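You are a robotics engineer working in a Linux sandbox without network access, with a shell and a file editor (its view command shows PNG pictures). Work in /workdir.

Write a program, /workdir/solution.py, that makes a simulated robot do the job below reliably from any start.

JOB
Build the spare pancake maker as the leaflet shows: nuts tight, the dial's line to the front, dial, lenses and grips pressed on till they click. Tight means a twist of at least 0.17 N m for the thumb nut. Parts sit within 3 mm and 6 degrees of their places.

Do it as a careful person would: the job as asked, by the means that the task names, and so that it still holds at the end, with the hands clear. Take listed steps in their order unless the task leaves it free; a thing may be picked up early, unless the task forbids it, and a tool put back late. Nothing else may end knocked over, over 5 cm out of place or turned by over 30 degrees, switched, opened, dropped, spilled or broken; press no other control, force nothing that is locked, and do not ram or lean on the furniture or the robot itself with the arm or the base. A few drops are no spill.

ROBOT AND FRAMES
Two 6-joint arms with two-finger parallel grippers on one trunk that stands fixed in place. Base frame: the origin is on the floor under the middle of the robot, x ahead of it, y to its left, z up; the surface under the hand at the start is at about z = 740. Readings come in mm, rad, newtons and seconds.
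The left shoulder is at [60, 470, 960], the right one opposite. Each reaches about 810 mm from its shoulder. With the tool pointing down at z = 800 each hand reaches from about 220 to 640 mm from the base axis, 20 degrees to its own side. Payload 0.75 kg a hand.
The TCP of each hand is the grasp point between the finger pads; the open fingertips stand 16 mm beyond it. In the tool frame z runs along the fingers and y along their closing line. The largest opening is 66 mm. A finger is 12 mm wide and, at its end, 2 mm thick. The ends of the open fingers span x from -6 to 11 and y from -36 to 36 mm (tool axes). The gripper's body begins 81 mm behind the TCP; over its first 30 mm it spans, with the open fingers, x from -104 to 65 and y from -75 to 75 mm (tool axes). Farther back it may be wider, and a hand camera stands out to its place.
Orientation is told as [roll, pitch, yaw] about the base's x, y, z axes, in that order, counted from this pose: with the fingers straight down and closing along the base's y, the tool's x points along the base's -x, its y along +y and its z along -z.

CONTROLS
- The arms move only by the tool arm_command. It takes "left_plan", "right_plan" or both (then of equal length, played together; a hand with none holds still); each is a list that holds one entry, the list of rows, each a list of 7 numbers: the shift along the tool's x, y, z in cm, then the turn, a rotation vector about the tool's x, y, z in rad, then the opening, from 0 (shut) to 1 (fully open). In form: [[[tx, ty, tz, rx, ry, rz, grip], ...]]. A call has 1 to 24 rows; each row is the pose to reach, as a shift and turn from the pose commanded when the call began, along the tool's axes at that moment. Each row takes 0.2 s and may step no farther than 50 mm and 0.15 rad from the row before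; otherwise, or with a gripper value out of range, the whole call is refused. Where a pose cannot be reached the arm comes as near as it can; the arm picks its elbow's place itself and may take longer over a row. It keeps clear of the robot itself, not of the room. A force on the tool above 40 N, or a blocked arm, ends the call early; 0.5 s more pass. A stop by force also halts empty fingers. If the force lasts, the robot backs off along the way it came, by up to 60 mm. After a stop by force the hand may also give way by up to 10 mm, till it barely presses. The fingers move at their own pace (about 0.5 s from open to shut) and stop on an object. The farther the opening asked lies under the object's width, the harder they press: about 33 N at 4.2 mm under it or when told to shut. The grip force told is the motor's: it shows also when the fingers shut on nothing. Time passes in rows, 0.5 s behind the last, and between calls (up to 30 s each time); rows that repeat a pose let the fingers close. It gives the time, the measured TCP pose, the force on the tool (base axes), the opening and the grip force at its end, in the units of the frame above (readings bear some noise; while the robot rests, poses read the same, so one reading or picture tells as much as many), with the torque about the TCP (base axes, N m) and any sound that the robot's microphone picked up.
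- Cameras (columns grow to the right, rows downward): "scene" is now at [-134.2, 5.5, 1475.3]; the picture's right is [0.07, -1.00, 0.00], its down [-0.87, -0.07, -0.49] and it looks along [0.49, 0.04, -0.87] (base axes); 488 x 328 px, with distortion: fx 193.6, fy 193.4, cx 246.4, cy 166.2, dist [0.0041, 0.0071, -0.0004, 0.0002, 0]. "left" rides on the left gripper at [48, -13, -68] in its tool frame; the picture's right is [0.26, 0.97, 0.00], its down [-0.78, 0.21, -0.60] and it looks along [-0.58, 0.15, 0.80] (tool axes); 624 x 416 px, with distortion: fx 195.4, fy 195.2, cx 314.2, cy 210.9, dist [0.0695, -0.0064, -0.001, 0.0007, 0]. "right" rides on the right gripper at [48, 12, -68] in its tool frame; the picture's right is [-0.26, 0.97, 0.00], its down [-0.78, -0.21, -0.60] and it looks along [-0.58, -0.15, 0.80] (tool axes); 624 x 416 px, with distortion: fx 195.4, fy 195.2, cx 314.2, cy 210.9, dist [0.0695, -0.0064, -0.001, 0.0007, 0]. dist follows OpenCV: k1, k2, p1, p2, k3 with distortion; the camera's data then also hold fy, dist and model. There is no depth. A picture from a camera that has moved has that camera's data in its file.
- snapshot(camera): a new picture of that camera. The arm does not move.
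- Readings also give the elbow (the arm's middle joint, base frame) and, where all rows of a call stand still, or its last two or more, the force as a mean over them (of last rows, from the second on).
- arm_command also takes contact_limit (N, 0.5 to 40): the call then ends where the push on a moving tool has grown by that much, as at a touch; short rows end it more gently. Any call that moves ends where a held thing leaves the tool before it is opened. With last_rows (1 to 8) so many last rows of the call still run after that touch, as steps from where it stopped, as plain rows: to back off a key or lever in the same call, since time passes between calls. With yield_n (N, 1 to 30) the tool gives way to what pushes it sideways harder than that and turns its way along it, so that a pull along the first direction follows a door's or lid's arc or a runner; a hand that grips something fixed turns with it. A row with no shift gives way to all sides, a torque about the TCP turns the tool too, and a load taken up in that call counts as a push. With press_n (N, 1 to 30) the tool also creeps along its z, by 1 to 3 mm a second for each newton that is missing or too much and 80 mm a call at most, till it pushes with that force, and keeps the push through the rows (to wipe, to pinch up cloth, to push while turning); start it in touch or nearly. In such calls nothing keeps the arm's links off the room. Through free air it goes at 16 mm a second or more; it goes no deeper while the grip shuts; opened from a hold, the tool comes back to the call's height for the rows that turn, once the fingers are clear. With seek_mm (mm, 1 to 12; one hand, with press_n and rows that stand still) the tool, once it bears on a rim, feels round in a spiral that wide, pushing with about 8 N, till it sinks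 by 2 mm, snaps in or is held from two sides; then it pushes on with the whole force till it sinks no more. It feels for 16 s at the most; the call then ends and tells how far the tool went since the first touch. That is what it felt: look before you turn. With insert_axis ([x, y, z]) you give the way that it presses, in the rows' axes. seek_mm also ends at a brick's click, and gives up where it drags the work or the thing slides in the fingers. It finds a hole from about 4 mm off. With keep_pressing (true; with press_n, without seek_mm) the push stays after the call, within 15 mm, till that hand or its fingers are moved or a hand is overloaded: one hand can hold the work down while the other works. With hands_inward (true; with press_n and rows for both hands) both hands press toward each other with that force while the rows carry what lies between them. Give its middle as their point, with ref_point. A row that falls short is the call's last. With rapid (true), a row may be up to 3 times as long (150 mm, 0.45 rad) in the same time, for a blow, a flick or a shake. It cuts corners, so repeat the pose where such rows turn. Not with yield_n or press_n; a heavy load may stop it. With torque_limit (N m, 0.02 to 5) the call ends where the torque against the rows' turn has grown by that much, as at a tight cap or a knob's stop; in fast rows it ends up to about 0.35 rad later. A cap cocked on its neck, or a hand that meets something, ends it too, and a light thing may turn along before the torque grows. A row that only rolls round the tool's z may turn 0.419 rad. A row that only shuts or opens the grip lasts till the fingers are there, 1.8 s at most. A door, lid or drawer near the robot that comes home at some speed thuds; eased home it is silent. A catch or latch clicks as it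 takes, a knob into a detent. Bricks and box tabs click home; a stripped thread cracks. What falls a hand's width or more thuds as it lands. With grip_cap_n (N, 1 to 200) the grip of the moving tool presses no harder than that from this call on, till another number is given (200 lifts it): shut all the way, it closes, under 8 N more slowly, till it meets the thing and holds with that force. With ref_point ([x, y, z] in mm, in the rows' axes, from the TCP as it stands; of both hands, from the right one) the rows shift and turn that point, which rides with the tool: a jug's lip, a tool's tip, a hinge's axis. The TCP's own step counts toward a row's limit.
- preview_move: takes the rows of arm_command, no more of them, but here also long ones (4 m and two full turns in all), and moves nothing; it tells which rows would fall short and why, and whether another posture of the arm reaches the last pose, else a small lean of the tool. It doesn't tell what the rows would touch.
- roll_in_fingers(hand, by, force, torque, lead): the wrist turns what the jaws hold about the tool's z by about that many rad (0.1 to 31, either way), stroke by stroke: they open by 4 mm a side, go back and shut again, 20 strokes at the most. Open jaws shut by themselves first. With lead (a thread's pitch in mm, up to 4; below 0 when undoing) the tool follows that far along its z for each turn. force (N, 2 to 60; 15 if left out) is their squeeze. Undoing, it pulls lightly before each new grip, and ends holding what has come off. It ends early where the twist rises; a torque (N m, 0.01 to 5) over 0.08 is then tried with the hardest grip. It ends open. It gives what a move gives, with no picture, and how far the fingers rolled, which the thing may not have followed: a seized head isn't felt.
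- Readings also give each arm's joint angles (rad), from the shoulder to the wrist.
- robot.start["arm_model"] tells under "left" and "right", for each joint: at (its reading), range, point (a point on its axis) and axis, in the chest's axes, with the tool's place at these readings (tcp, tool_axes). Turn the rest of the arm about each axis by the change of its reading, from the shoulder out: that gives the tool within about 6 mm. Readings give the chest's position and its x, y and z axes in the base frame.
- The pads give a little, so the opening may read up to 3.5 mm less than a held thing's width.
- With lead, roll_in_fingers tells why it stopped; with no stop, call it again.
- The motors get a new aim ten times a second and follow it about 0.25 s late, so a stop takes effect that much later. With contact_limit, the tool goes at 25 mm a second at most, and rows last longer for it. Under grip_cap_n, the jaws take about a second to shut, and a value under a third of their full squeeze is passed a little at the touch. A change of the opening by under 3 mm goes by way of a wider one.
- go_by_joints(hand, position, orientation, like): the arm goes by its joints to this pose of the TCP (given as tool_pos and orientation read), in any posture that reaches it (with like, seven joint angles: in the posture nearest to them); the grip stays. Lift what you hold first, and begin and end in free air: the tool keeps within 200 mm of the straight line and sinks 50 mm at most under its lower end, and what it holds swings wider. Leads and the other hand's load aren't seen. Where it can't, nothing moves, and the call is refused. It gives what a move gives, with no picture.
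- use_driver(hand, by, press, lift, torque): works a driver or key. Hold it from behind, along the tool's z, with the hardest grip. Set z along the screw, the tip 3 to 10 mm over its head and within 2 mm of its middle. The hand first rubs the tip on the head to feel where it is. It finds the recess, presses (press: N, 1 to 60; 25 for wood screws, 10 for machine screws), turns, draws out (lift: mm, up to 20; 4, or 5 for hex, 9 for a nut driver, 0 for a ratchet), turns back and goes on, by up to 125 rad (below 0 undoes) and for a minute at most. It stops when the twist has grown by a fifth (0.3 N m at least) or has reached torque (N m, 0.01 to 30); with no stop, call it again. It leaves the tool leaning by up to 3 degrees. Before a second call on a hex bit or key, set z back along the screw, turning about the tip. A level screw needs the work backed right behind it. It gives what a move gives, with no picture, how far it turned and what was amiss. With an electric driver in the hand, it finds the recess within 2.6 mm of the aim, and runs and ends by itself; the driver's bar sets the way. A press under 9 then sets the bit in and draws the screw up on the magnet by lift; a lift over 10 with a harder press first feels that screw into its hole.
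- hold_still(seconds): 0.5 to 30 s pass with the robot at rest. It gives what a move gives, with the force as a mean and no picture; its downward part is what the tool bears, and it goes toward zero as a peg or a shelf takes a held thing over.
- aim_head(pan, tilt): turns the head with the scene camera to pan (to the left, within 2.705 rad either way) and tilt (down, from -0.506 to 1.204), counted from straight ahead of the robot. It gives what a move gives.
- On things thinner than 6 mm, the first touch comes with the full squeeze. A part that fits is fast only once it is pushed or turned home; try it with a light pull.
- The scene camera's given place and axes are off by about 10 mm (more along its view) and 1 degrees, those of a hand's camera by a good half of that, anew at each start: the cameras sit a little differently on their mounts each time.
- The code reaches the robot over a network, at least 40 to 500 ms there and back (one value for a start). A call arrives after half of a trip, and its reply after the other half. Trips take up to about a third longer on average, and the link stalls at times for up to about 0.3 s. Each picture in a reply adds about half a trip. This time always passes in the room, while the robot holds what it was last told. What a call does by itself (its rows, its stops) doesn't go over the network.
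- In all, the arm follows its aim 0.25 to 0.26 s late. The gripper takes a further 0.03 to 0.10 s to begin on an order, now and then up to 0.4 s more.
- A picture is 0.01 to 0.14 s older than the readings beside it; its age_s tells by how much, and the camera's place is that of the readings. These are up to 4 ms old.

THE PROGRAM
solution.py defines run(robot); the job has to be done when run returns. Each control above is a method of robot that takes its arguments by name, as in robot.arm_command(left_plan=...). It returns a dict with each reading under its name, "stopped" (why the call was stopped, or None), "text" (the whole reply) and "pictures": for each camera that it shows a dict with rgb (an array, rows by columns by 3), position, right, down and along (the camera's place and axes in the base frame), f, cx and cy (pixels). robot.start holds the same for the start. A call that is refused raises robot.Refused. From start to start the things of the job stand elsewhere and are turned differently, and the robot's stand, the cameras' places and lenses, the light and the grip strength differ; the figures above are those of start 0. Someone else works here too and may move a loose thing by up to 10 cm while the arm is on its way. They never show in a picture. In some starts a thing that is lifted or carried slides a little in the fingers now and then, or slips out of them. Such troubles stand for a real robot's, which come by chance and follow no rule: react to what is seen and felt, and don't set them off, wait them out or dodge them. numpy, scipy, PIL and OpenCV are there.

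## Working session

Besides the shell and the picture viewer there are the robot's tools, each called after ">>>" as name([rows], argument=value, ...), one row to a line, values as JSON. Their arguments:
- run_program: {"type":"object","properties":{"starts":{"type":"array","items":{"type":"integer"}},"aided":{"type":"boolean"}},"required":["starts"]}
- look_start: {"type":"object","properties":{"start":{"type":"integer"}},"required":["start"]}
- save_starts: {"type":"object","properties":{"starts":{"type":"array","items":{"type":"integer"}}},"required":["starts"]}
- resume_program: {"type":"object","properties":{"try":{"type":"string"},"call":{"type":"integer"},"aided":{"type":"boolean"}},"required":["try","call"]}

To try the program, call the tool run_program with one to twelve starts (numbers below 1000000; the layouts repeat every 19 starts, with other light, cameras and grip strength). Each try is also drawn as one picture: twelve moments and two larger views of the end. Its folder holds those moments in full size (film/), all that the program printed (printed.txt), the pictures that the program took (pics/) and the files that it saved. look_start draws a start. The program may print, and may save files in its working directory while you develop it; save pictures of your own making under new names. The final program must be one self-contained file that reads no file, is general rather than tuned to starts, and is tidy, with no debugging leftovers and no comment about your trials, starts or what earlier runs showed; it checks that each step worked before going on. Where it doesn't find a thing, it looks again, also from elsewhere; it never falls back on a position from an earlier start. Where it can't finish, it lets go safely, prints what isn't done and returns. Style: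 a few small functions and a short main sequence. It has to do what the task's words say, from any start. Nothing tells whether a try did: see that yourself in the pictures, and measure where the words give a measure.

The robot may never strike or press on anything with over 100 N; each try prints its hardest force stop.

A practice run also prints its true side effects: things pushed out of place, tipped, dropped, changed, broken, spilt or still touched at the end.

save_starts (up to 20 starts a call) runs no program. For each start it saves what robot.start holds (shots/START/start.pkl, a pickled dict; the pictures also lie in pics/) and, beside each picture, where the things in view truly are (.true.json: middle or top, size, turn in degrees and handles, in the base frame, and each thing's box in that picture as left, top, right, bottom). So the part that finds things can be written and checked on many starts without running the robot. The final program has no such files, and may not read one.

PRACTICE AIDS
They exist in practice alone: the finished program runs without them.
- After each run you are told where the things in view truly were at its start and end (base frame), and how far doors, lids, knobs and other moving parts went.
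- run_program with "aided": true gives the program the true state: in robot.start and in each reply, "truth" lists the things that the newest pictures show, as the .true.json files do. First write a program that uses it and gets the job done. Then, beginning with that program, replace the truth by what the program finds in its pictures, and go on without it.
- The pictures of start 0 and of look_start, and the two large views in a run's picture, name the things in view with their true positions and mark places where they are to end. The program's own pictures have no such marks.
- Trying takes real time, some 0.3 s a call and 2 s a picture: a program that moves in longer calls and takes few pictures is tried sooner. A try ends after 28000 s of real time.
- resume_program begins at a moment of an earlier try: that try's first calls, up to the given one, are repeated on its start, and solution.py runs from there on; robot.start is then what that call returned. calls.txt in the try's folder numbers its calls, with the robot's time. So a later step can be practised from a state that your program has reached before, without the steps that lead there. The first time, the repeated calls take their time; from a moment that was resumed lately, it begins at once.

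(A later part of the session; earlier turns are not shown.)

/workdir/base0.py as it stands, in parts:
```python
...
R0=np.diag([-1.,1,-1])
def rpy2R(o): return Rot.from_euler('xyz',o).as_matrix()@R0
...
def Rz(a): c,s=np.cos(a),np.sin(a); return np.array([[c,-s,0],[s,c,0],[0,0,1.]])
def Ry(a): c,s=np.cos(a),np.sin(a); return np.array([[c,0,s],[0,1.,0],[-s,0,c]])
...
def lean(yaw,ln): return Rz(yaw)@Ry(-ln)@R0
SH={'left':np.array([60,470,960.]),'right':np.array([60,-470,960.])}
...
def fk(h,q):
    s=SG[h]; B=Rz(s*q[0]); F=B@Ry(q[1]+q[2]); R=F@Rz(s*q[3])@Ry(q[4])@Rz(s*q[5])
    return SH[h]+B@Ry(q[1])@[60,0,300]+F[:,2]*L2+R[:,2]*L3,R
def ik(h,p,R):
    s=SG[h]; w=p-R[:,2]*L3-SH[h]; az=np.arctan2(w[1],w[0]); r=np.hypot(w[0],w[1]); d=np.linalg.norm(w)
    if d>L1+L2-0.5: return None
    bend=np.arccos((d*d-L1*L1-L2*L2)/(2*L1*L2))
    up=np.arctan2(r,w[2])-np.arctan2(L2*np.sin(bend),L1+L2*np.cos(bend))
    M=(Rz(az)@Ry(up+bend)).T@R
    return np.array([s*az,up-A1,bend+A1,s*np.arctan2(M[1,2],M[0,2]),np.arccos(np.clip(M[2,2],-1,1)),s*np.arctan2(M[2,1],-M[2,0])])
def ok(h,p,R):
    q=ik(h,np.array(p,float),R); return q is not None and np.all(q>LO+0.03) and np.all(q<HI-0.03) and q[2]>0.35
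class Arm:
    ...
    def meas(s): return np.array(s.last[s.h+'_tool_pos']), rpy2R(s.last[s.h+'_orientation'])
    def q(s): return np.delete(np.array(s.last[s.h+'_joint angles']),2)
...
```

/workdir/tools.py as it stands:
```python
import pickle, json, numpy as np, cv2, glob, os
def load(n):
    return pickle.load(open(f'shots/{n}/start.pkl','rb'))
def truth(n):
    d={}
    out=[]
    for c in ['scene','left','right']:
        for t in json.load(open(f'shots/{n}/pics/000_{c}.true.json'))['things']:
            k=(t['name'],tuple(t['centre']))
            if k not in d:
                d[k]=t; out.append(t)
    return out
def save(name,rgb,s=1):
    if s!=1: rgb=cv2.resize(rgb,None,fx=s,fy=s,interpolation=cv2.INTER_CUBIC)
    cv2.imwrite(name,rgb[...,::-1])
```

View /workdir/v/a.png

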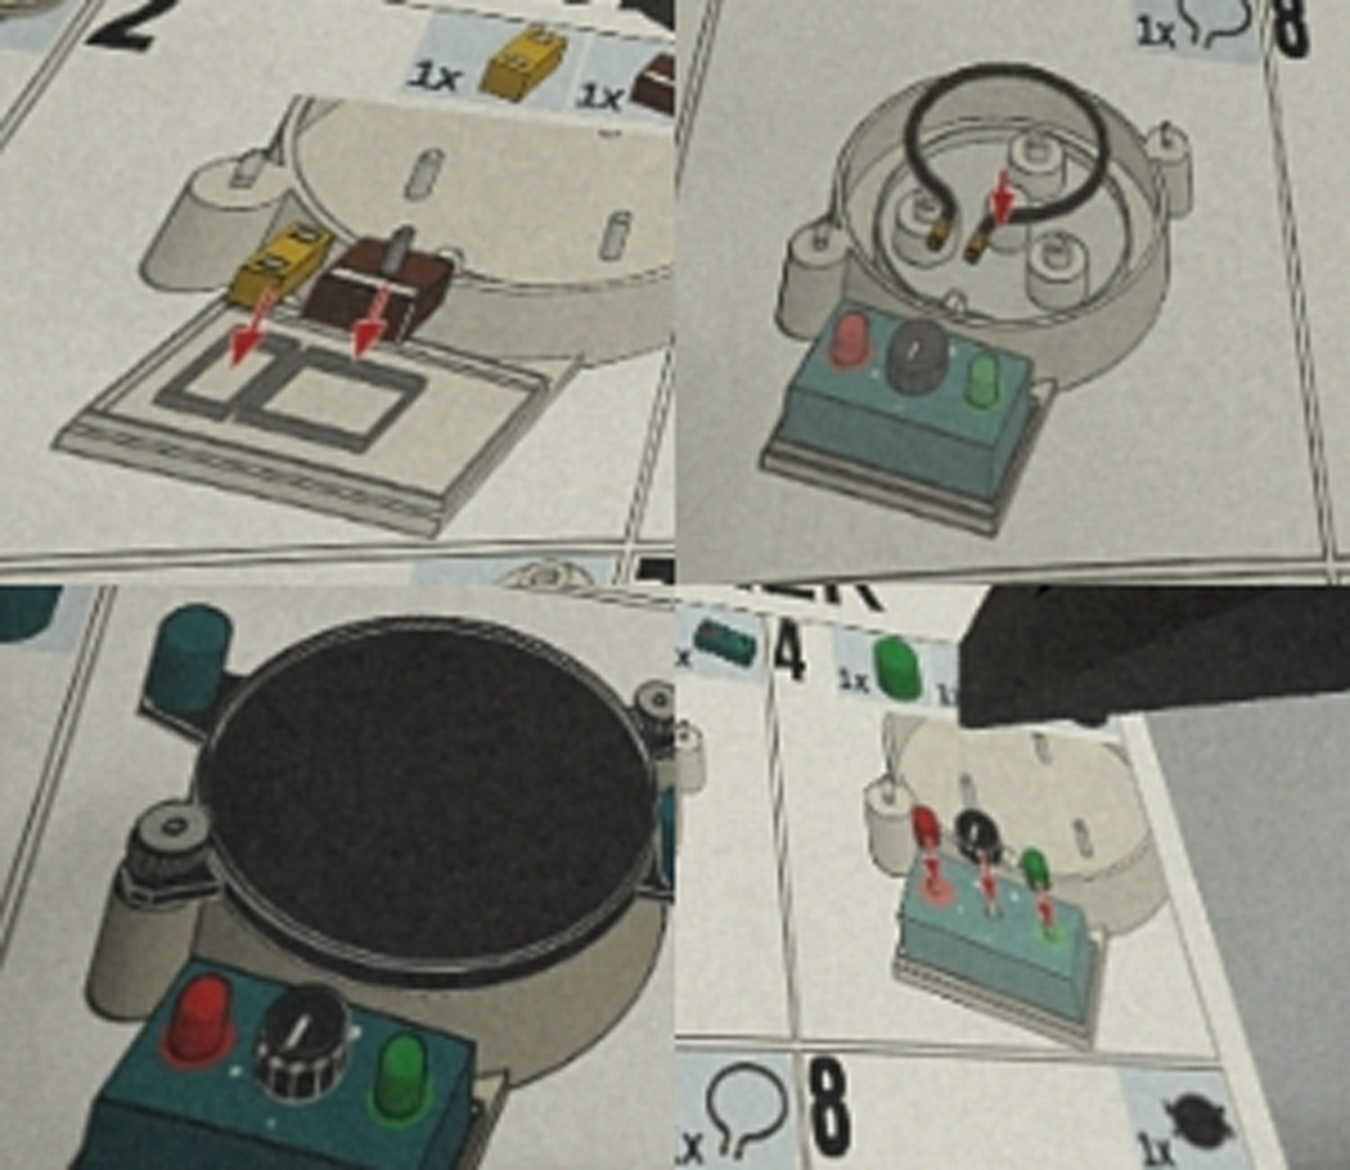

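View /workdir/v/b.png

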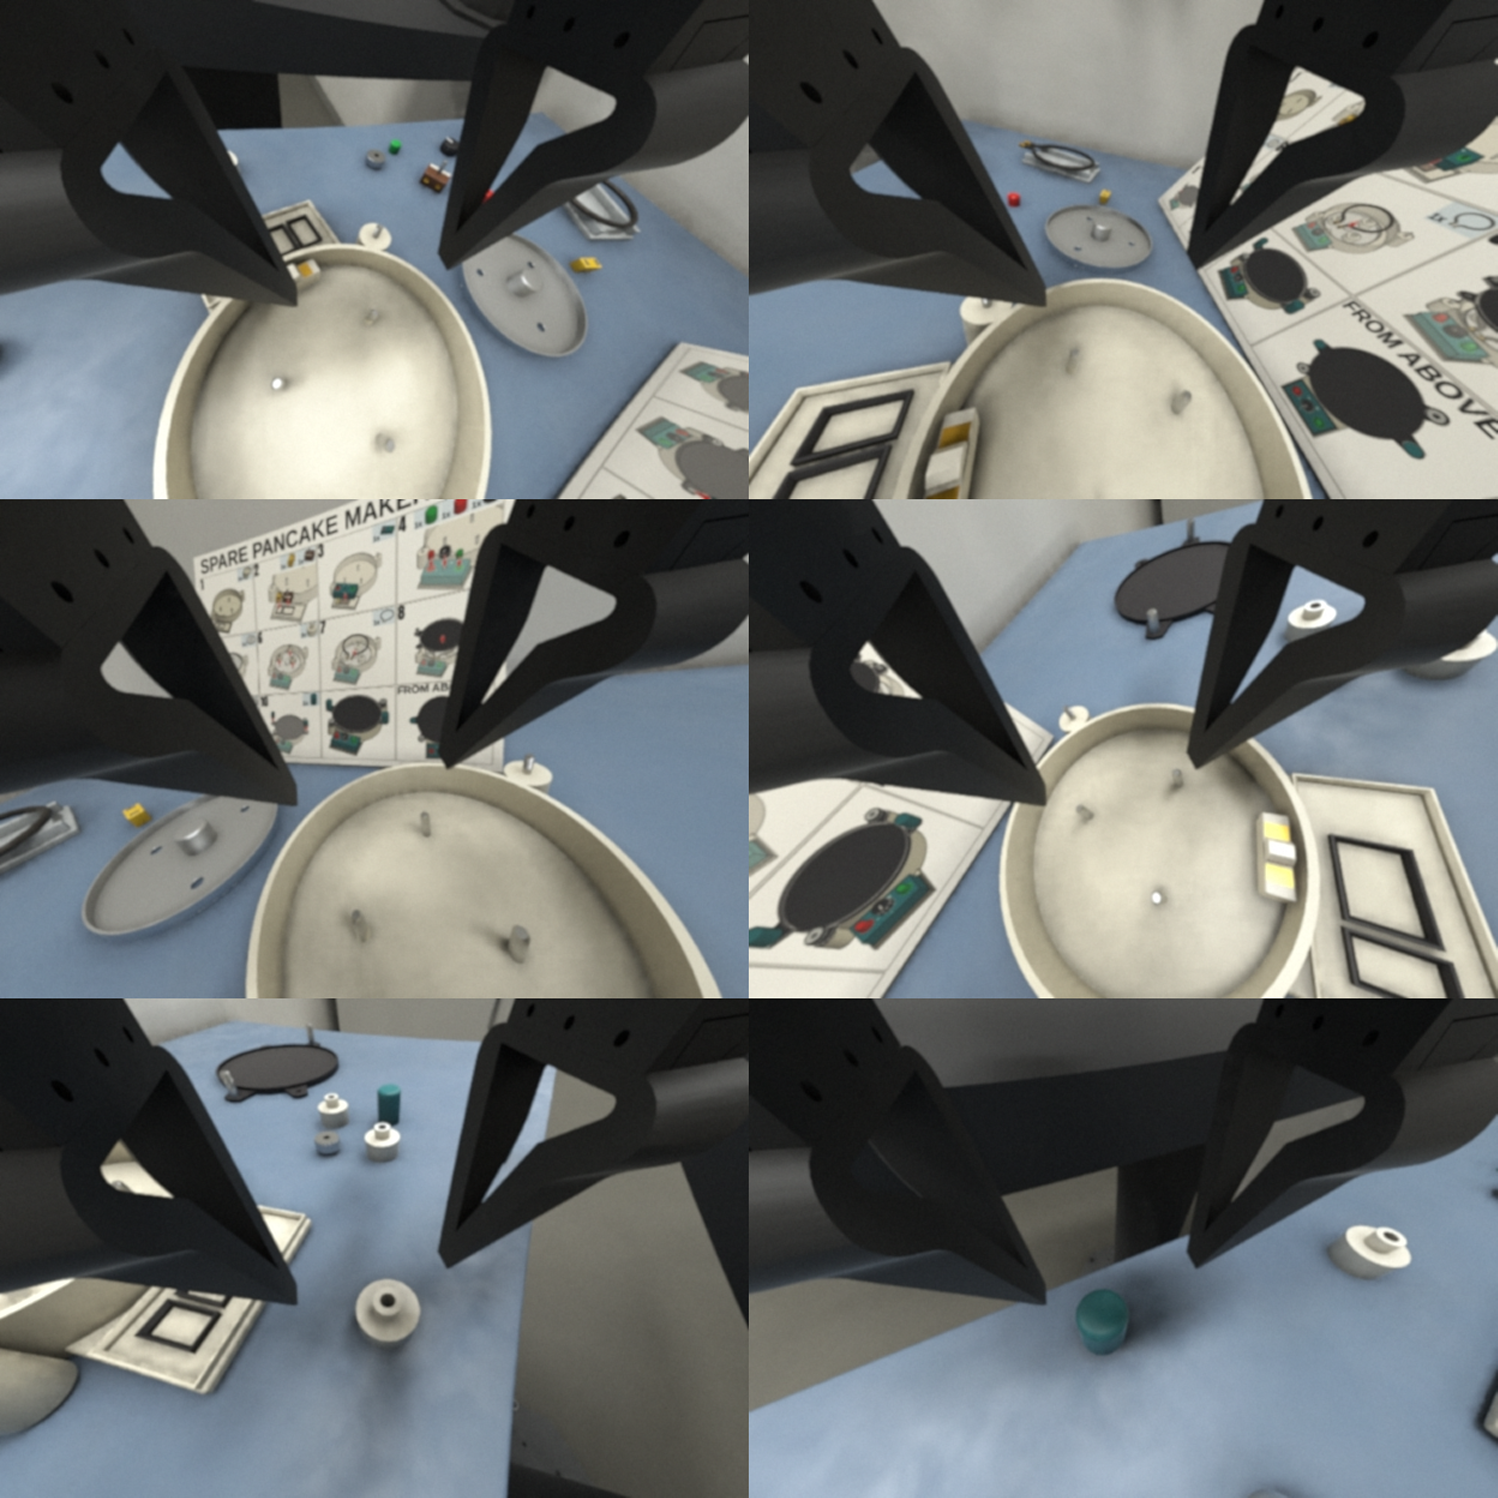

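View /workdir/v/c.png

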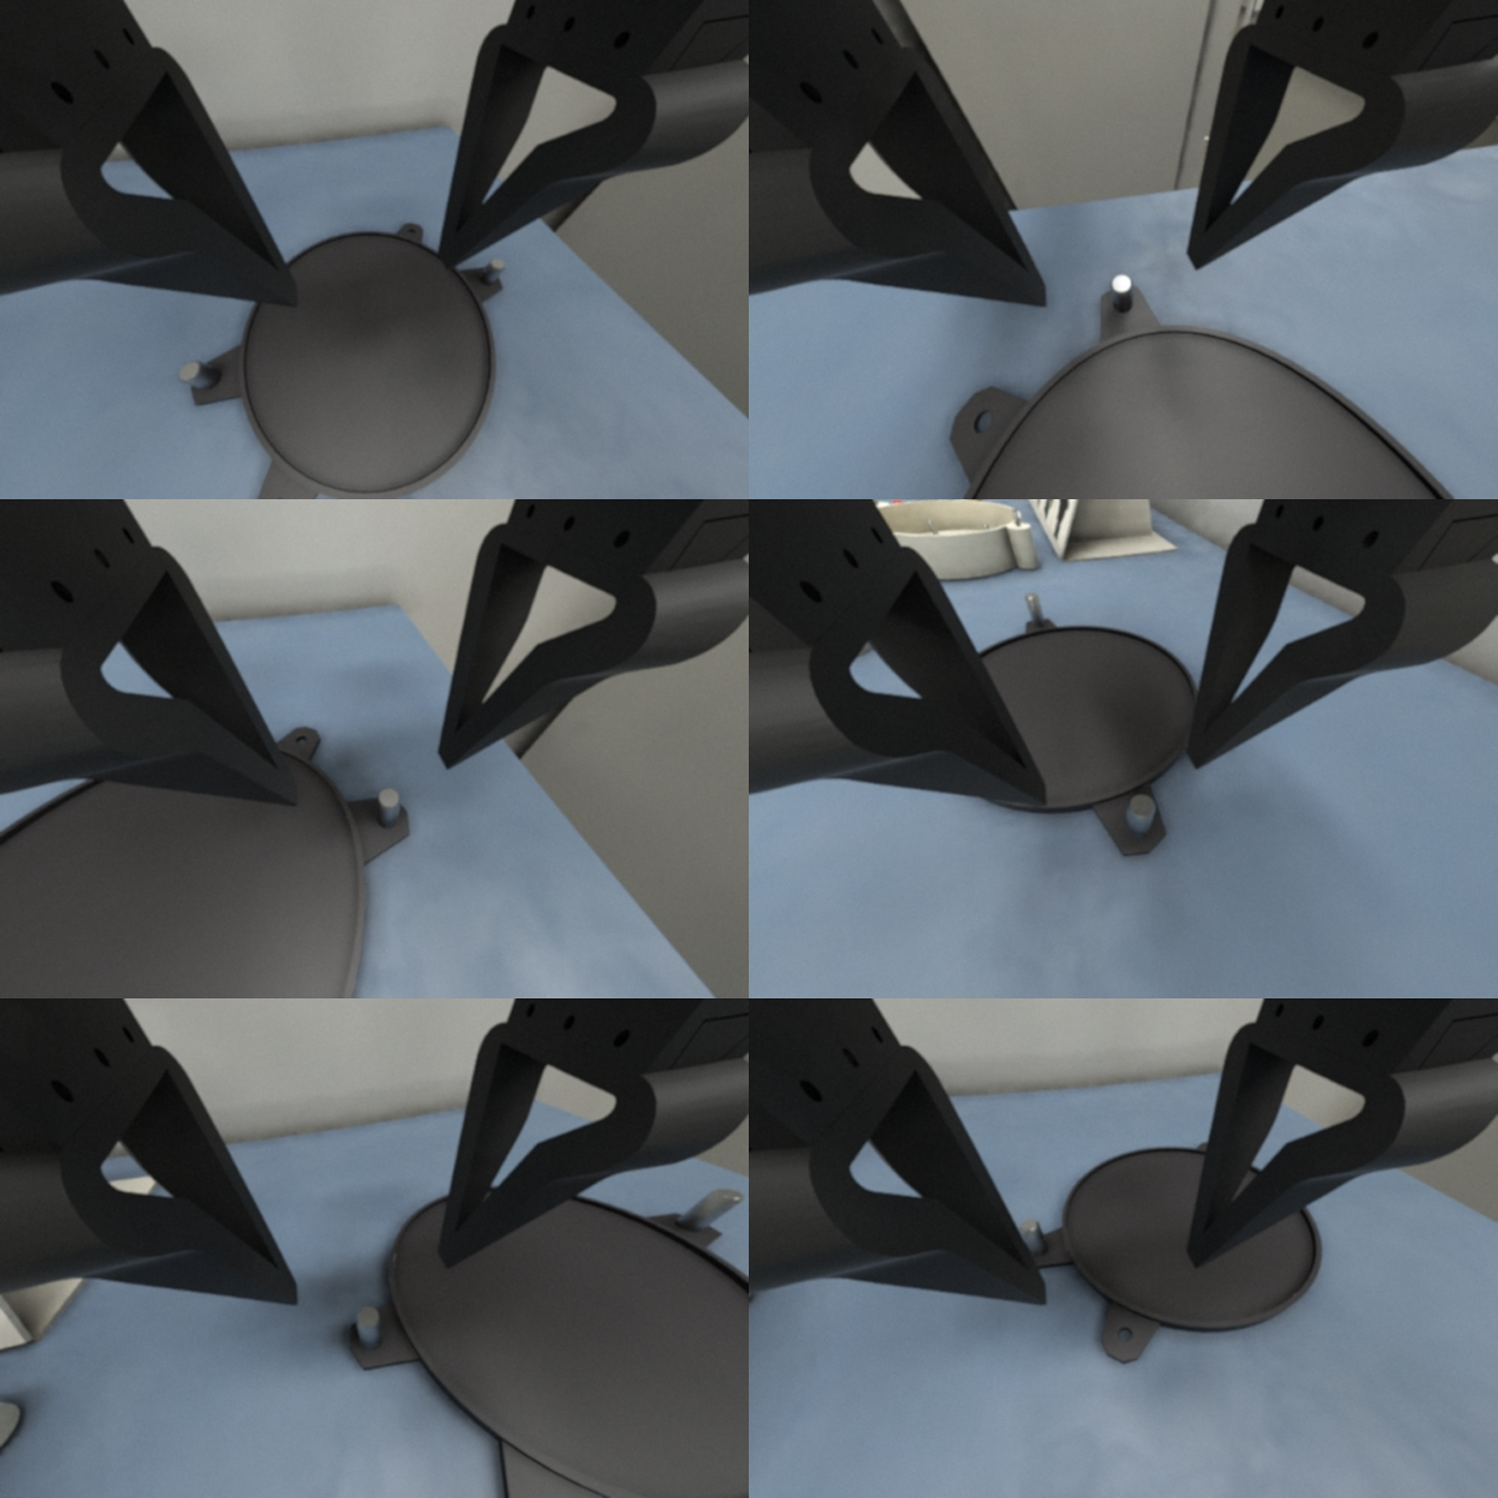

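```bash
cd /workdir
python3 - <<'E'
s=open('/workdir/base0.py').read()
s+='''
    def send(s,poses,**kw):
        for i in range(0,len(poses),24):
            ch=poses[i:i+24]
            rows=[[*(s.R.T@(pk-s.p)/10),*Rot.from_matrix(s.R.T@Rk).as_rotvec(),s.g] for pk,Rk in ch]
            s.last=s.r.arm_command(**{s.h+'_plan':[[list(map(float,r)) for r in rows]]},**kw)
            s.p,s.R=ch[-1]
            extra=[l for l in s.last['text'].split('\\n') if not l.startswith(('left_','right_','t:','chest','head','left joints','right joints'))]
            if extra: print('TEXT',s.h,extra)
            if s.last['stopped']:
                s.p,s.R=s.meas(); break
        return s.last
    def swing(s,p,R,hold=1):
        p=np.array(p,float); q0=ik(s.h,s.p,s.R); q1=ik(s.h,p,R)
        n=int(max(np.linalg.norm(p-s.p)/30,np.abs(q1-q0).sum()/0.14))+1
        P=[fk(s.h,q0+(q1-q0)*k/n) for k in range(1,n+1)]
        for i in range(0,len(P),20): s.send(P[i:i+20]+([P[-1]]*hold if i+20>=len(P) else []))
'''
s=s.replace("and q[2]>0.35","and q[2]>0.35 and q[4]>0.3")
open('/workdir/base0.py','w').write(s)
E
cat base0.py > solution.py; cat >> solution.py <<'E'
LOG=[]; FR=[]
def run(robot):
    L=Arm(robot,'left'); Rr=Arm(robot,'right')
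    def snap(a,tag):
        r=robot.snapshot(camera=a.h); LOG.append(dict(tag=tag,h=a.h,read={k:v for k,v in a.last.items() if k!='pictures'},pic=r['pictures'][a.h],truth=r['truth'],cmd=(a.p.copy(),a.R.copy())))
    Rr.swing([350,-400,1000],rpy2R([0,0,0]))
    def around(a,tag,c,z,back,yaws):
        for yw in yaws:
            p=np.array([c[0]+back*np.cos(yw),c[1]+back*np.sin(yw),z])
            az=np.arctan2(*(p-SH[a.h])[1::-1])
            for ln in np.arange(0,0.9,0.05):
                R=Rz(az)@Ry(-ln)@Rz(yw-az)@R0
                if ok(a.h,p,R) and ok(a.h,[*p[:2],max(z,850)],R): break
            else: print('skip',tag,yw); continue
            if np.linalg.norm(p[:2]-a.p[:2])>60:
                a.swing([*a.p[:2],max(a.p[2],850)],a.R,0); a.swing([*p[:2],max(z,850)],R,0)
            a.swing(p,R); snap(a,tag)
    LY=[-2.9,-1.7,-0.5,0.9]
    around(L,'fuse',[557,317],785,10,LY)
    around(L,'shield',[543,201],815,20,LY[::-1])
    around(L,'element',[467,440],815,20,[-2.4,-1.2,0,1.2])
    around(L,'cover',[313,360],810,10,LY[::-1])
    around(L,'dial',[318,266],800,15,LY[::2])
    around(L,'red',[422,257],785,15,LY[::-2])
    around(L,'thermo',[377,190],812,10,LY)
    around(L,'nut',[322,124],785,10,LY[::-2])
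    around(L,'insul',[309,-55],800,10,LY[::2])
    around(L,'panel',[410,-35],835,20,LY[::-1])
    around(L,'housing',[520,-15],850,20,LY)
    around(L,'housing',[470,-15],900,20,LY[::-1])
    around(L,'block',[465,-25],835,10,[-2.9,-3.4])
    L.swing([400,100,900],lean(-0.8,0))
    def rec(tag):
        FR.append(dict(tag=tag,cmd=(L.p.copy(),L.R.copy()),read={k:v for k,v in L.last.items() if k not in('pictures','truth')}))
    for ax in ([0.707,-0.707,0],[0.707,0.707,0],[0,0,1]):
        for sg,n in ((1,8),(-1,16),(1,8)):
            for k in range(n):
                L.send([(L.p+np.array(ax)*sg*1.5,L.R)]); rec(str(ax))
    for k in range(6):
        L.last=robot.hold_still(seconds=2); rec('hold')
    pickle.dump(LOG,open('log.pkl','wb')); pickle.dump(FR,open('fr.pkl','wb'))
E
```

```text
(no output)
```

>>> run_program(starts=[0], aided=true)

```text
start 0: the program ran to its end; ended at 258 s after 213 calls; force stops 0; side effects: none; picture: runs/007_start0/film.png
truly, at the start (base frame, mm): pancake maker housing middle [508.0, -20.0, 769.0], turned -80.0 degrees; thermostat middle [377.0, 190.0, 760.0], turned -145.0 degrees; heat fuse middle [557.0, 317.0, 748.0], turned -18.0 degrees; control cover middle [313.0, 360.0, 758.0], turned 109.0 degrees; heat shield middle [543.0, 201.0, 752.0], turned -102.0 degrees; insulator middle [464.0, -252.0, 753.0], turned 27.0 degrees; insulator middle [383.0, -213.0, 753.0], turned 105.0 degrees; insulator middle [309.0, -55.0, 753.0], turned 167.0 degrees; heating element middle [467.0, 440.0, 764.0], turned -107.0 degrees; hot plate middle [634.0, -365.0, 755.0], turned 96.0 degrees; heat dial middle [318.0, 266.0, 748.0], turned -73.0 degrees; red lens middle [422.0, 257.0, 748.0], turned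 -8.0 degrees; green lens middle [303.0, 167.0, 748.0], turned -110.0 degrees; thumb nut middle [322.0, 124.0, 747.0], turned 114.0 degrees; handle grip middle [404.0, -276.0, 757.0], turned -100.0 degrees; thumb nut middle [438.0, -196.0, 747.0], turned -64.0 degrees
truly, at the end (base frame, mm): pancake maker housing middle [508.0, -20.0, 769.0], turned -80.0 degrees; thermostat middle [377.0, 190.0, 760.0], turned -145.0 degrees; heat fuse middle [557.0, 317.0, 748.0], turned -18.0 degrees; control cover middle [313.0, 360.0, 758.0], turned 109.0 degrees; heat shield middle [543.0, 201.0, 752.0], turned -102.0 degrees; insulator middle [464.0, -252.0, 753.0], turned 27.0 degrees; insulator middle [383.0, -213.0, 753.0], turned 105.0 degrees; insulator middle [309.0, -55.0, 753.0], turned 167.0 degrees; heating element middle [467.0, 440.0, 764.0], turned -107.0 degrees; hot plate middle [634.0, -365.0, 755.0], turned 96.0 degrees; heat dial middle [318.0, 266.0, 748.0], turned -73.0 degrees; thumb nut middle [322.0, 124.0, 747.0], turned 114.0 degrees; handle grip middle [404.0, -276.0, 757.0], turned -100.0 degrees; thumb nut middle [438.0, -196.0, 747.0], turned -64.0 degrees; handle grip middle [280.0, -243.0, 757.0], turned -63.0 degrees; leaflet middle [767.0, 142.0, 873.0], turned -89.0 degrees
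```

```bash
cd /workdir; cat >> tools.py <<'E'
def proj(pic,P):
    P=np.atleast_2d(P)-pic['position']; c=P@np.array([pic['right'],pic['down'],pic['along']]).T
    x,y=c[:,0]/c[:,2],c[:,1]/c[:,2]; k1,k2,p1,p2,k3=pic['dist']; r=x*x+y*y; d=1+k1*r+k2*r*r
    return np.c_[pic['f']*(x*d+2*p1*x*y+p2*(r+2*x*x))+pic['cx'],pic['fy']*(y*d+p1*(r+2*y*y)+2*p2*x*y)+pic['cy']]
def crop(pic,P,w,s):
    u=proj(pic,P)[0]
    return cv2.resize(cv2.getRectSubPix(pic['rgb'],(w,w),(float(round(u[0])),float(round(u[1]))))[::-1,::-1],None,fx=s,fy=s,interpolation=cv2.INTER_CUBIC)
def grid(ims,n):
    ims=list(ims)
    while len(ims)%n: ims.append(ims[0]*0)
    return np.vstack([np.hstack(ims[i:i+n]) for i in range(0,len(ims),n)])
E
python3 -c "
from tools import *
from base0 import *
L=pickle.load(open('runs/007_start0/log.pkl','rb'))
print([(i,e['tag']) for i,e in enumerate(L)])
C=dict(fuse=[557,317,748],dial=[318,266,748],red=[422,257,748],thermo=[377,190,760],nut=[322,124,748],insul=[309,-55,753])
save('v/a.png',grid([crop(e['pic'],C[e['tag']],120,3) for e in L if e['tag'] in C],4))
save('v/b.png',grid([e['pic']['rgb'][::-1,::-1][80:,90:-60] for e in L if e['tag'] in('shield','element','cover')],4))
F=pickle.load(open('runs/007_start0/fr.pkl','rb'))
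np.set_printoptions(suppress=True,linewidth=200)
for f in F[::2]:
    r=f['read']; q=np.delete(r['left_joint angles'],2); qc=ik('left',*f['cmd'])
    print(np.round(f['cmd'][0]-[400,100,900],1),np.round(np.array(r['left_tool_pos'])-[400,100,900],1),np.round((qc-q)*1000).astype(int),r['left_ft_force'])
"
```

```text
[(0, 'fuse'), (1, 'fuse'), (2, 'fuse'), (3, 'fuse'), (4, 'shield'), (5, 'shield'), (6, 'shield'), (7, 'shield'), (8, 'element'), (9, 'element'), (10, 'element'), (11, 'element'), (12, 'cover'), (13, 'cover'), (14, 'cover'), (15, 'cover'), (16, 'dial'), (17, 'dial'), (18, 'red'), (19, 'red'), (20, 'thermo'), (21, 'thermo'), (22, 'thermo'), (23, 'thermo'), (24, 'nut'), (25, 'nut'), (26, 'insul'), (27, 'insul'), (28, 'panel'), (29, 'panel'), (30, 'panel'), (31, 'panel'), (32, 'housing'), (33, 'housing'), (34, 'housing'), (35, 'housing'), (36, 'housing'), (37, 'housing'), (38, 'housing'), (39, 'housing'), (40, 'block'), (41, 'block')]
[ 1.1 -1.1  0. ] [-1.2 -1.7 -6.8] [ -3 -13  -2  -3   4   4] [3.2, -4.0, -1.3]
[ 3.2 -3.2  0. ] [ 0.1 -2.5 -3. ] [-2 -2 -9 -3  2  1] [-4.4, 4.0, -1.9]
[ 5.3 -5.3  0. ] [ 2.8 -5.3  1.9] [-2  8 -7 -3  1  1] [-6.8, 7.2, -0.7]
[ 7.4 -7.4  0. ] [ 3.9 -6.8  1.6] [ -2  13 -17  -3   6   1] [-6.6, 6.1, -1.6]
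[ 7.4 -7.4  0. ] [ 5.3 -8.   2. ] [-2  6 -5 -3 -1  1] [-1.6, 2.2, 0.2]
[ 5.3 -5.3  0. ] [ 4.6 -7.2 -1.4] [-2 -6  5 -3  1  1] [4.7, -4.9, 0.5]
[ 3.2 -3.2  0. ] [ 2.9 -5.  -4.8] [ -2 -17  12  -3  -4   1] [6.4, -6.5, -0.2]
[ 1.1 -1.1  0. ] [ 0.2 -2.  -6.7] [ -1 -18   6  -3  -1   2] [7.0, -8.8, -0.6]
[-1.1  1.1  0. ] [-1.6 -0.2 -7.1] [ -1 -17   8  -3  -1   2] [7.4, -6.9, -0.4]
[-3.2  3.2  0. ] [-3.6  2.4 -6.5] [ -1 -16   5  -3   0   2] [7.6, -7.9, -0.5]
[-5.3  5.3  0. ] [-6.1  5.  -6.6] [ -1 -15   3  -3   0   2] [7.4, -7.6, -1.2]
[-7.4  7.4  0. ] [-7.9  6.8 -5.7] [  0 -16   6  -3  -3   3] [7.1, -7.7, -0.6]
[-7.4  7.4  0. ] [-9.   8.1 -6. ] [ 0 -9 -4 -3  3  3] [1.8, -0.9, -1.4]
[-5.3  5.3  0. ] [-8.3  7.1 -3.5] [ -1   1 -13  -3   4   2] [-2.4, 3.4, -1.8]
[-3.2  3.2  0. ] [-5.5  4.3  1.3] [ -1   8 -11  -3   4   2] [-5.2, 6.1, 0.1]
[-1.1  1.1  0. ] [-3.4  2.1  1.9] [ -1  10 -11  -3   3   2] [-5.6, 7.3, -1.4]
[1.1 1.1 0. ] [-1.9  0.6  1.4] [-4  7 -8 -3  2 -1] [-6.2, 6.7, -0.1]
[3.2 3.2 0. ] [-0.5  1.7  1.7] [-7  6 -5 -3  0 -7] [-5.0, 4.3, -1.6]
[5.3 5.3 0. ] [2.1 3.8 1.7] [-6  6 -5 -3 -1 -6] [-3.6, 2.2, 0.0]
[7.4 7.4 0. ] [5.1 5.8 1.6] [-5  6 -3 -3  2 -5] [-1.0, -0.7, 1.9]
[7.4 7.4 0. ] [6.5 6.9 1.9] [-1  6 -3 -3  2 -2] [-0.6, 0.4, 1.0]
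[5.3 5.3 0. ] [6.4 6.9 1.8] [ 5  6 -4 -3  2  4] [0.0, 0.9, 0.6]
[3.2 3.2 0. ] [4.2 5.3 1.5] [ 6  4 -4 -3  3  3] [-2.7, 3.0, -1.2]
[1.1 1.1 0. ] [2.5 3.5 1.3] [ 6  5 -5 -3  3  4] [-1.9, 3.4, -1.0]
[-1.1 -1.1  0. ] [0.1 1.  1.6] [ 5  5 -6 -3  3  3] [-3.2, 2.7, 0.0]
[-3.2 -3.2  0. ] [-1.9 -0.4  1.6] [ 8  6 -7 -3  3  4] [-1.8, 3.3, 0.1]
[-5.3 -5.3  0. ] [-4.  -2.1  1.6] [ 9  6 -6 -3  3  5] [-2.8, 4.2, -0.2]
[-7.4 -7.4  0. ] [-7.1 -5.4  1.6] [ 3  7 -7 -3  2  1] [-1.3, 2.7, 0.2]
[-7.4 -7.4  0. ] [-7.9 -6.   1.2] [ 2  7 -7 -3  2 -1] [-0.4, 1.0, 0.4]
[-5.3 -5.3  0. ] [-7.9 -6.1  1.2] [-3  6 -6 -3  1 -6] [-2.9, 0.8, 0.7]
[-3.2 -3.2  0. ] [-6.1 -4.6  1.5] [-4  6 -5 -3  1 -5] [-1.3, 0.2, 1.2]
[-1.1 -1.1  0. ] [-4.  -3.1  1.6] [-5  3 -4 -3  2 -6] [-3.2, 2.3, 0.5]
[ 0.  -0.   1.5] [-2.9 -1.8  1.6] [-5  1 -4 -3  4 -5] [-2.6, 1.5, -0.7]
[ 0.  -0.   4.5] [-3.3 -0.1  1.6] [-3 -1 -9 -3  3 -5] [-2.8, 1.4, -1.3]
[ 0.  -0.   7.5] [-4.2  0.8  2.4] [ -3  -4 -13  -3   4  -5] [-2.2, 1.7, -1.7]
[ 0.  -0.  10.5] [-3.8  0.4  4.3] [ -3  -5 -11  -3   5  -5] [-2.1, 2.4, -2.2]
[ 0.  -0.  10.5] [-3.8  0.8  5.3] [ -3  -5 -10  -3  -1  -3] [-2.9, 2.2, -1.5]
[ 0.  -0.   7.5] [-2.5 -0.6  5.7] [-3 -2 -3 -3  0 -3] [0.7, -1.3, 0.0]
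[ 0.  -0.   4.5] [-1.4 -1.5  5.5] [-3  1  3 -3 -2 -3] [-0.5, -0.1, 0.3]
[ 0.  -0.   1.5] [-1.1 -1.6  3.8] [-3  3  1 -3  0 -3] [2.2, -3.8, 1.7]
[ 0.  -0.  -1.5] [-0.5 -2.2  2.8] [-1  6  4 -3 -1 -3] [0.6, -2.6, 2.0]
[ 0.  -0.  -4.5] [ 0.1 -2.6  1.1] [-1  6  8 -3 -2 -3] [-0.4, -0.4, 2.2]
[ 0.  -0.  -7.5] [-0.1 -2.3 -2.1] [-1  6  7 -3 -4 -3] [-1.1, 0.1, 1.1]
[  0.   -0.  -10.5] [ 0.  -2.3 -4.4] [-1  9  5 -3  0 -3] [1.1, -1.3, 2.4]
[  0.   -0.  -10.5] [ 0.3 -2.5 -5.6] [-1  7  5 -3  2 -3] [1.4, -2.1, 1.4]
[ 0.  -0.  -7.5] [-0.6 -1.6 -5.9] [-1  3 -1 -3  4 -3] [0.8, -0.6, 1.1]
[ 0.  -0.  -4.5] [-2.1 -0.2 -6. ] [-1 -1 -6 -3  4 -3] [-1.4, 0.6, -1.1]
[ 0.  -0.  -1.5] [-2.5  0.9 -5.5] [ -1  -3 -10  -3   5  -3] [-1.6, 1.8, -0.5]
[ 0. -0.  0.] [-2.5  0.9 -3.8] [-1 -4 -6 -3  2 -3] [-3.5, 2.0, -2.3]
[ 0. -0.  0.] [-1.8  0.3 -3. ] [ 1 -4 -5 -3  2 -3] [-2.2, 2.1, -1.7]
[ 0. -0.  0.] [-1.4  0.2 -2.3] [ 1 -4 -3 -3  2 -3] [-1.1, 1.3, -1.3]
```

View /workdir/v/a.png

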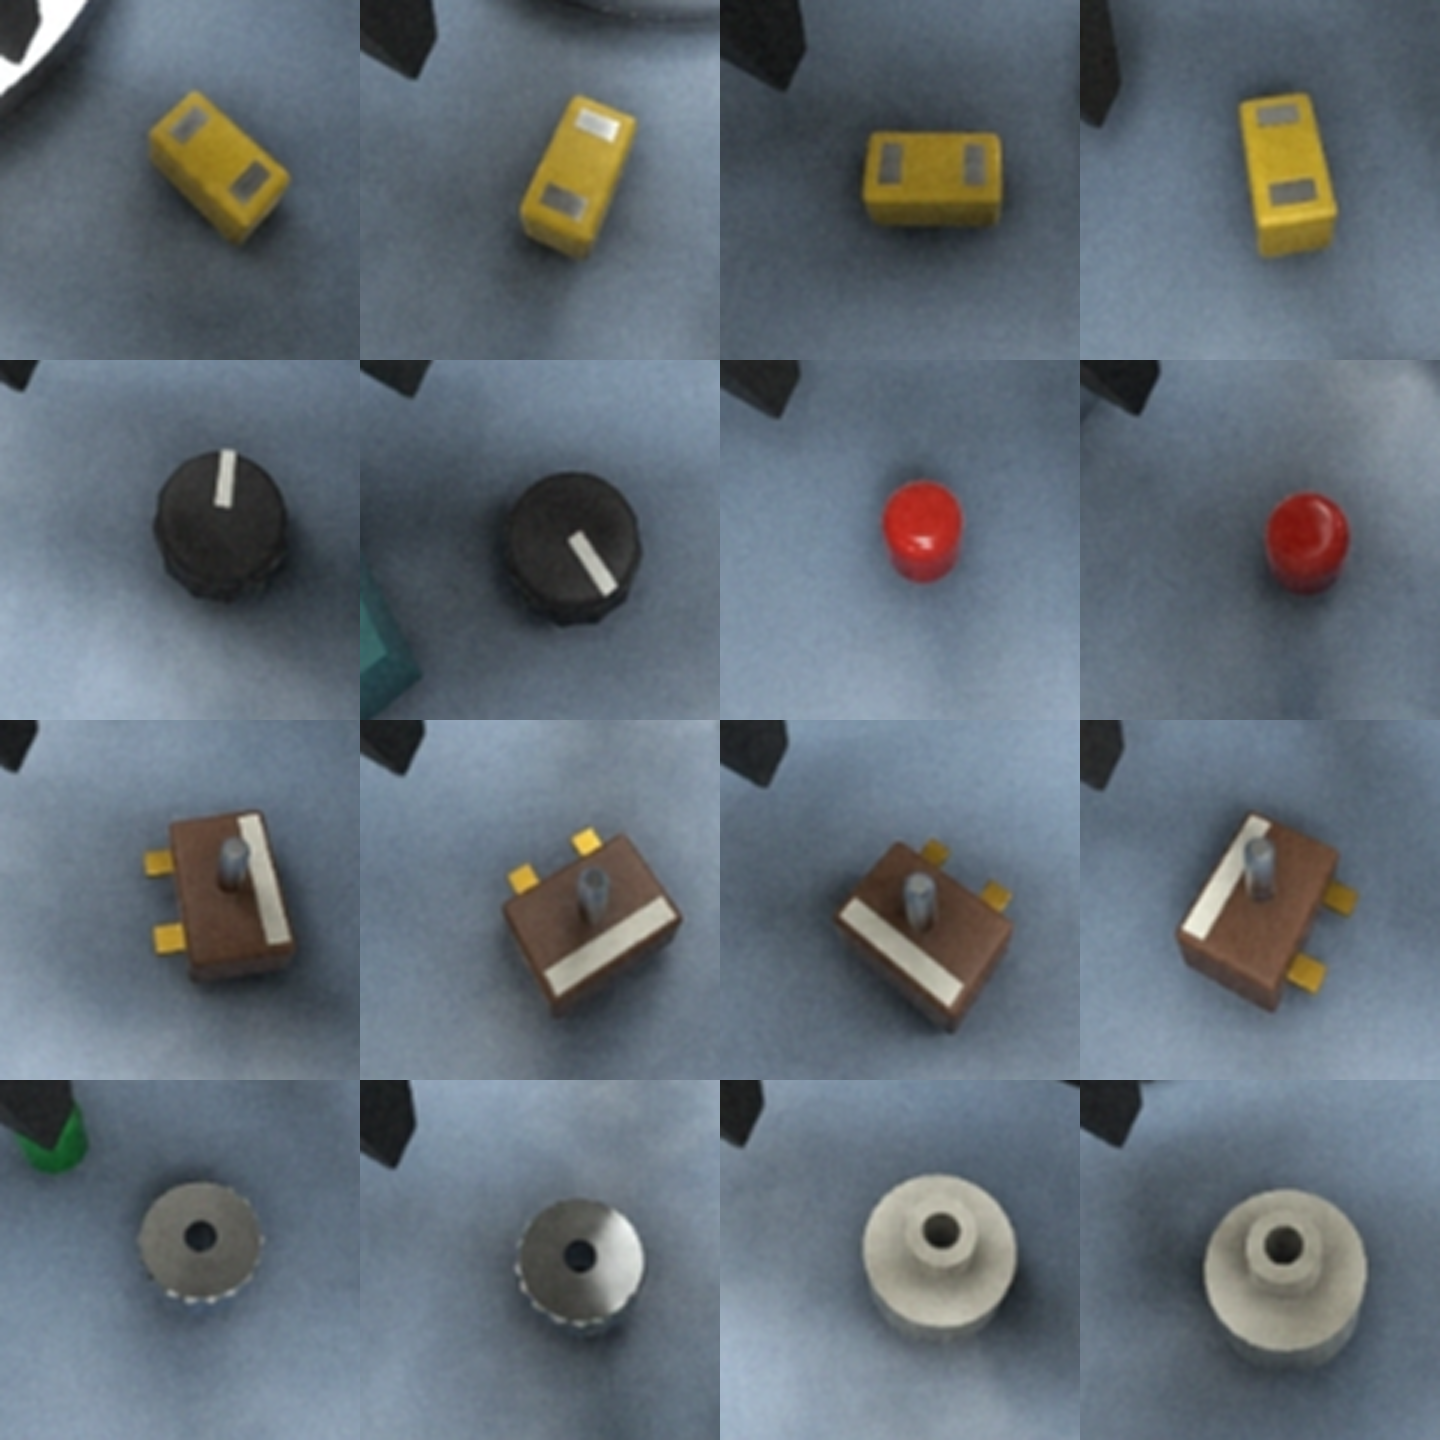

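View /workdir/v/b.png

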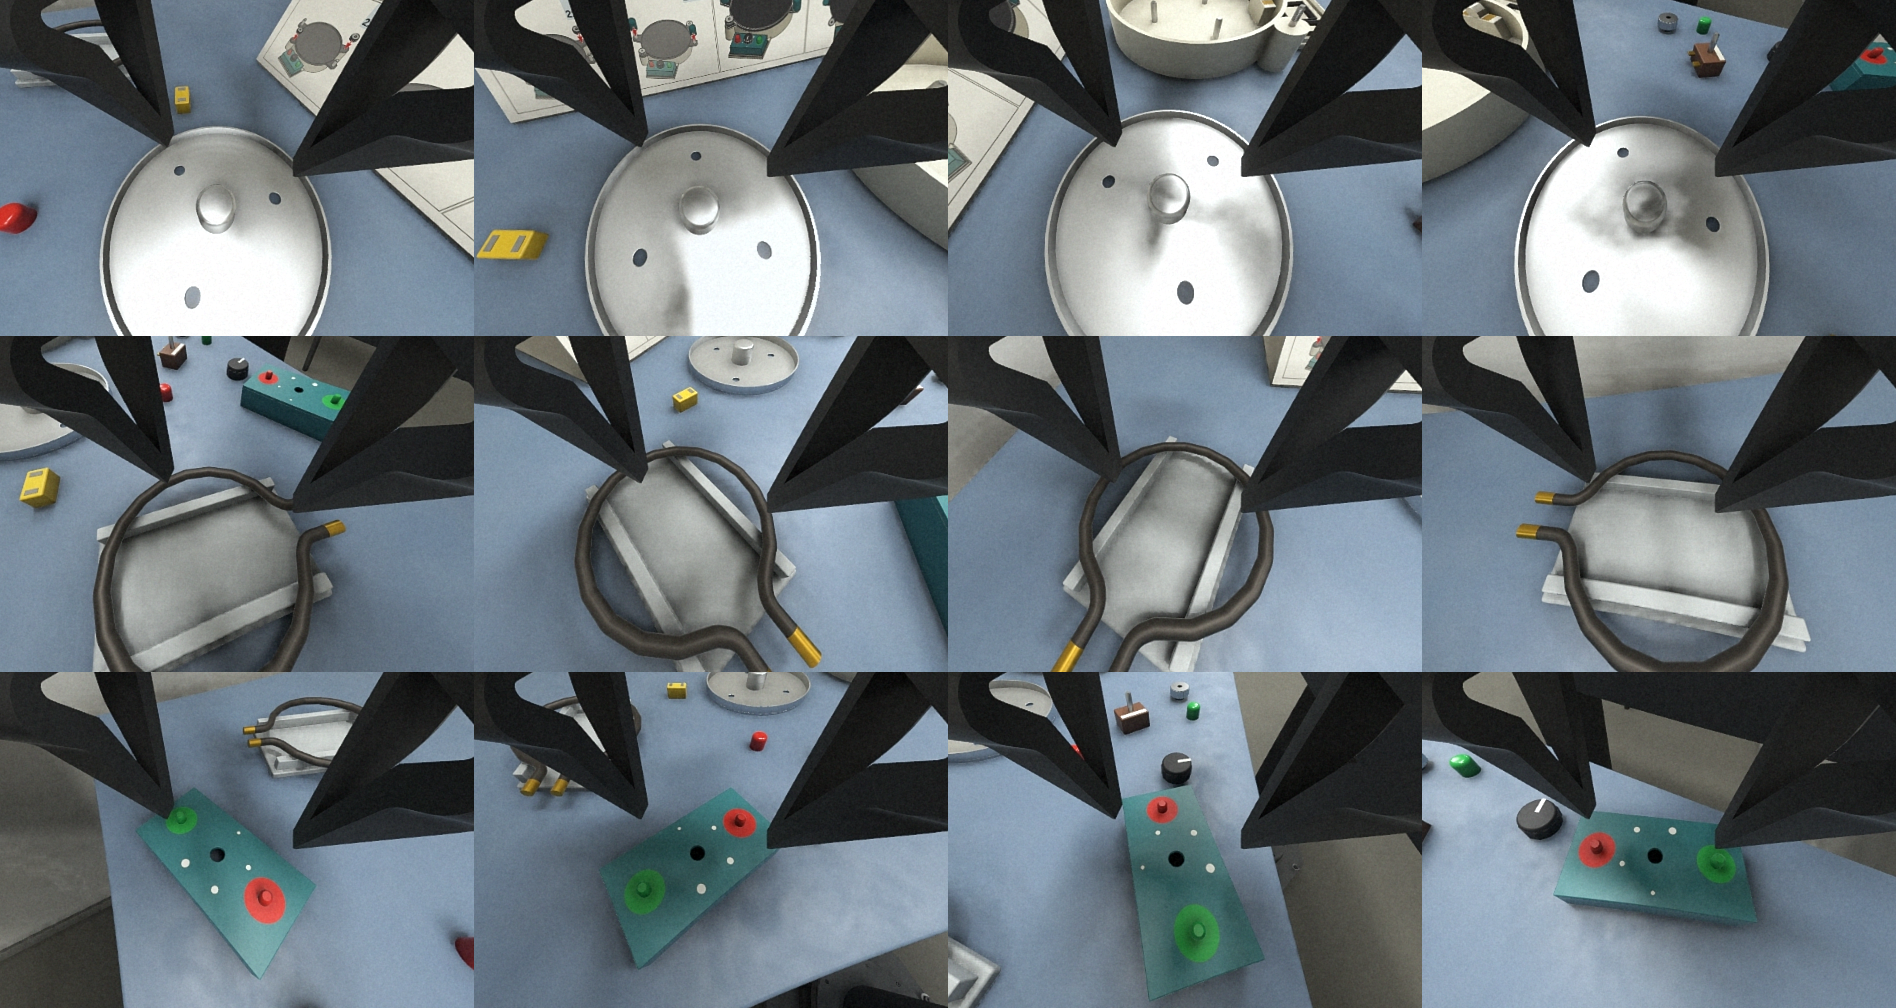

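```bash
cd /workdir; python3 -c "
from tools import *
L=pickle.load(open('runs/007_start0/log.pkl','rb'))
I=lambda i:L[i]['pic']['rgb'][::-1,::-1]
save('v/a.png',grid([I(i)[60:,60:-40] for i in (28,29,31,39,40,41)],2),1.6)
"
```

```text
(no output)
```

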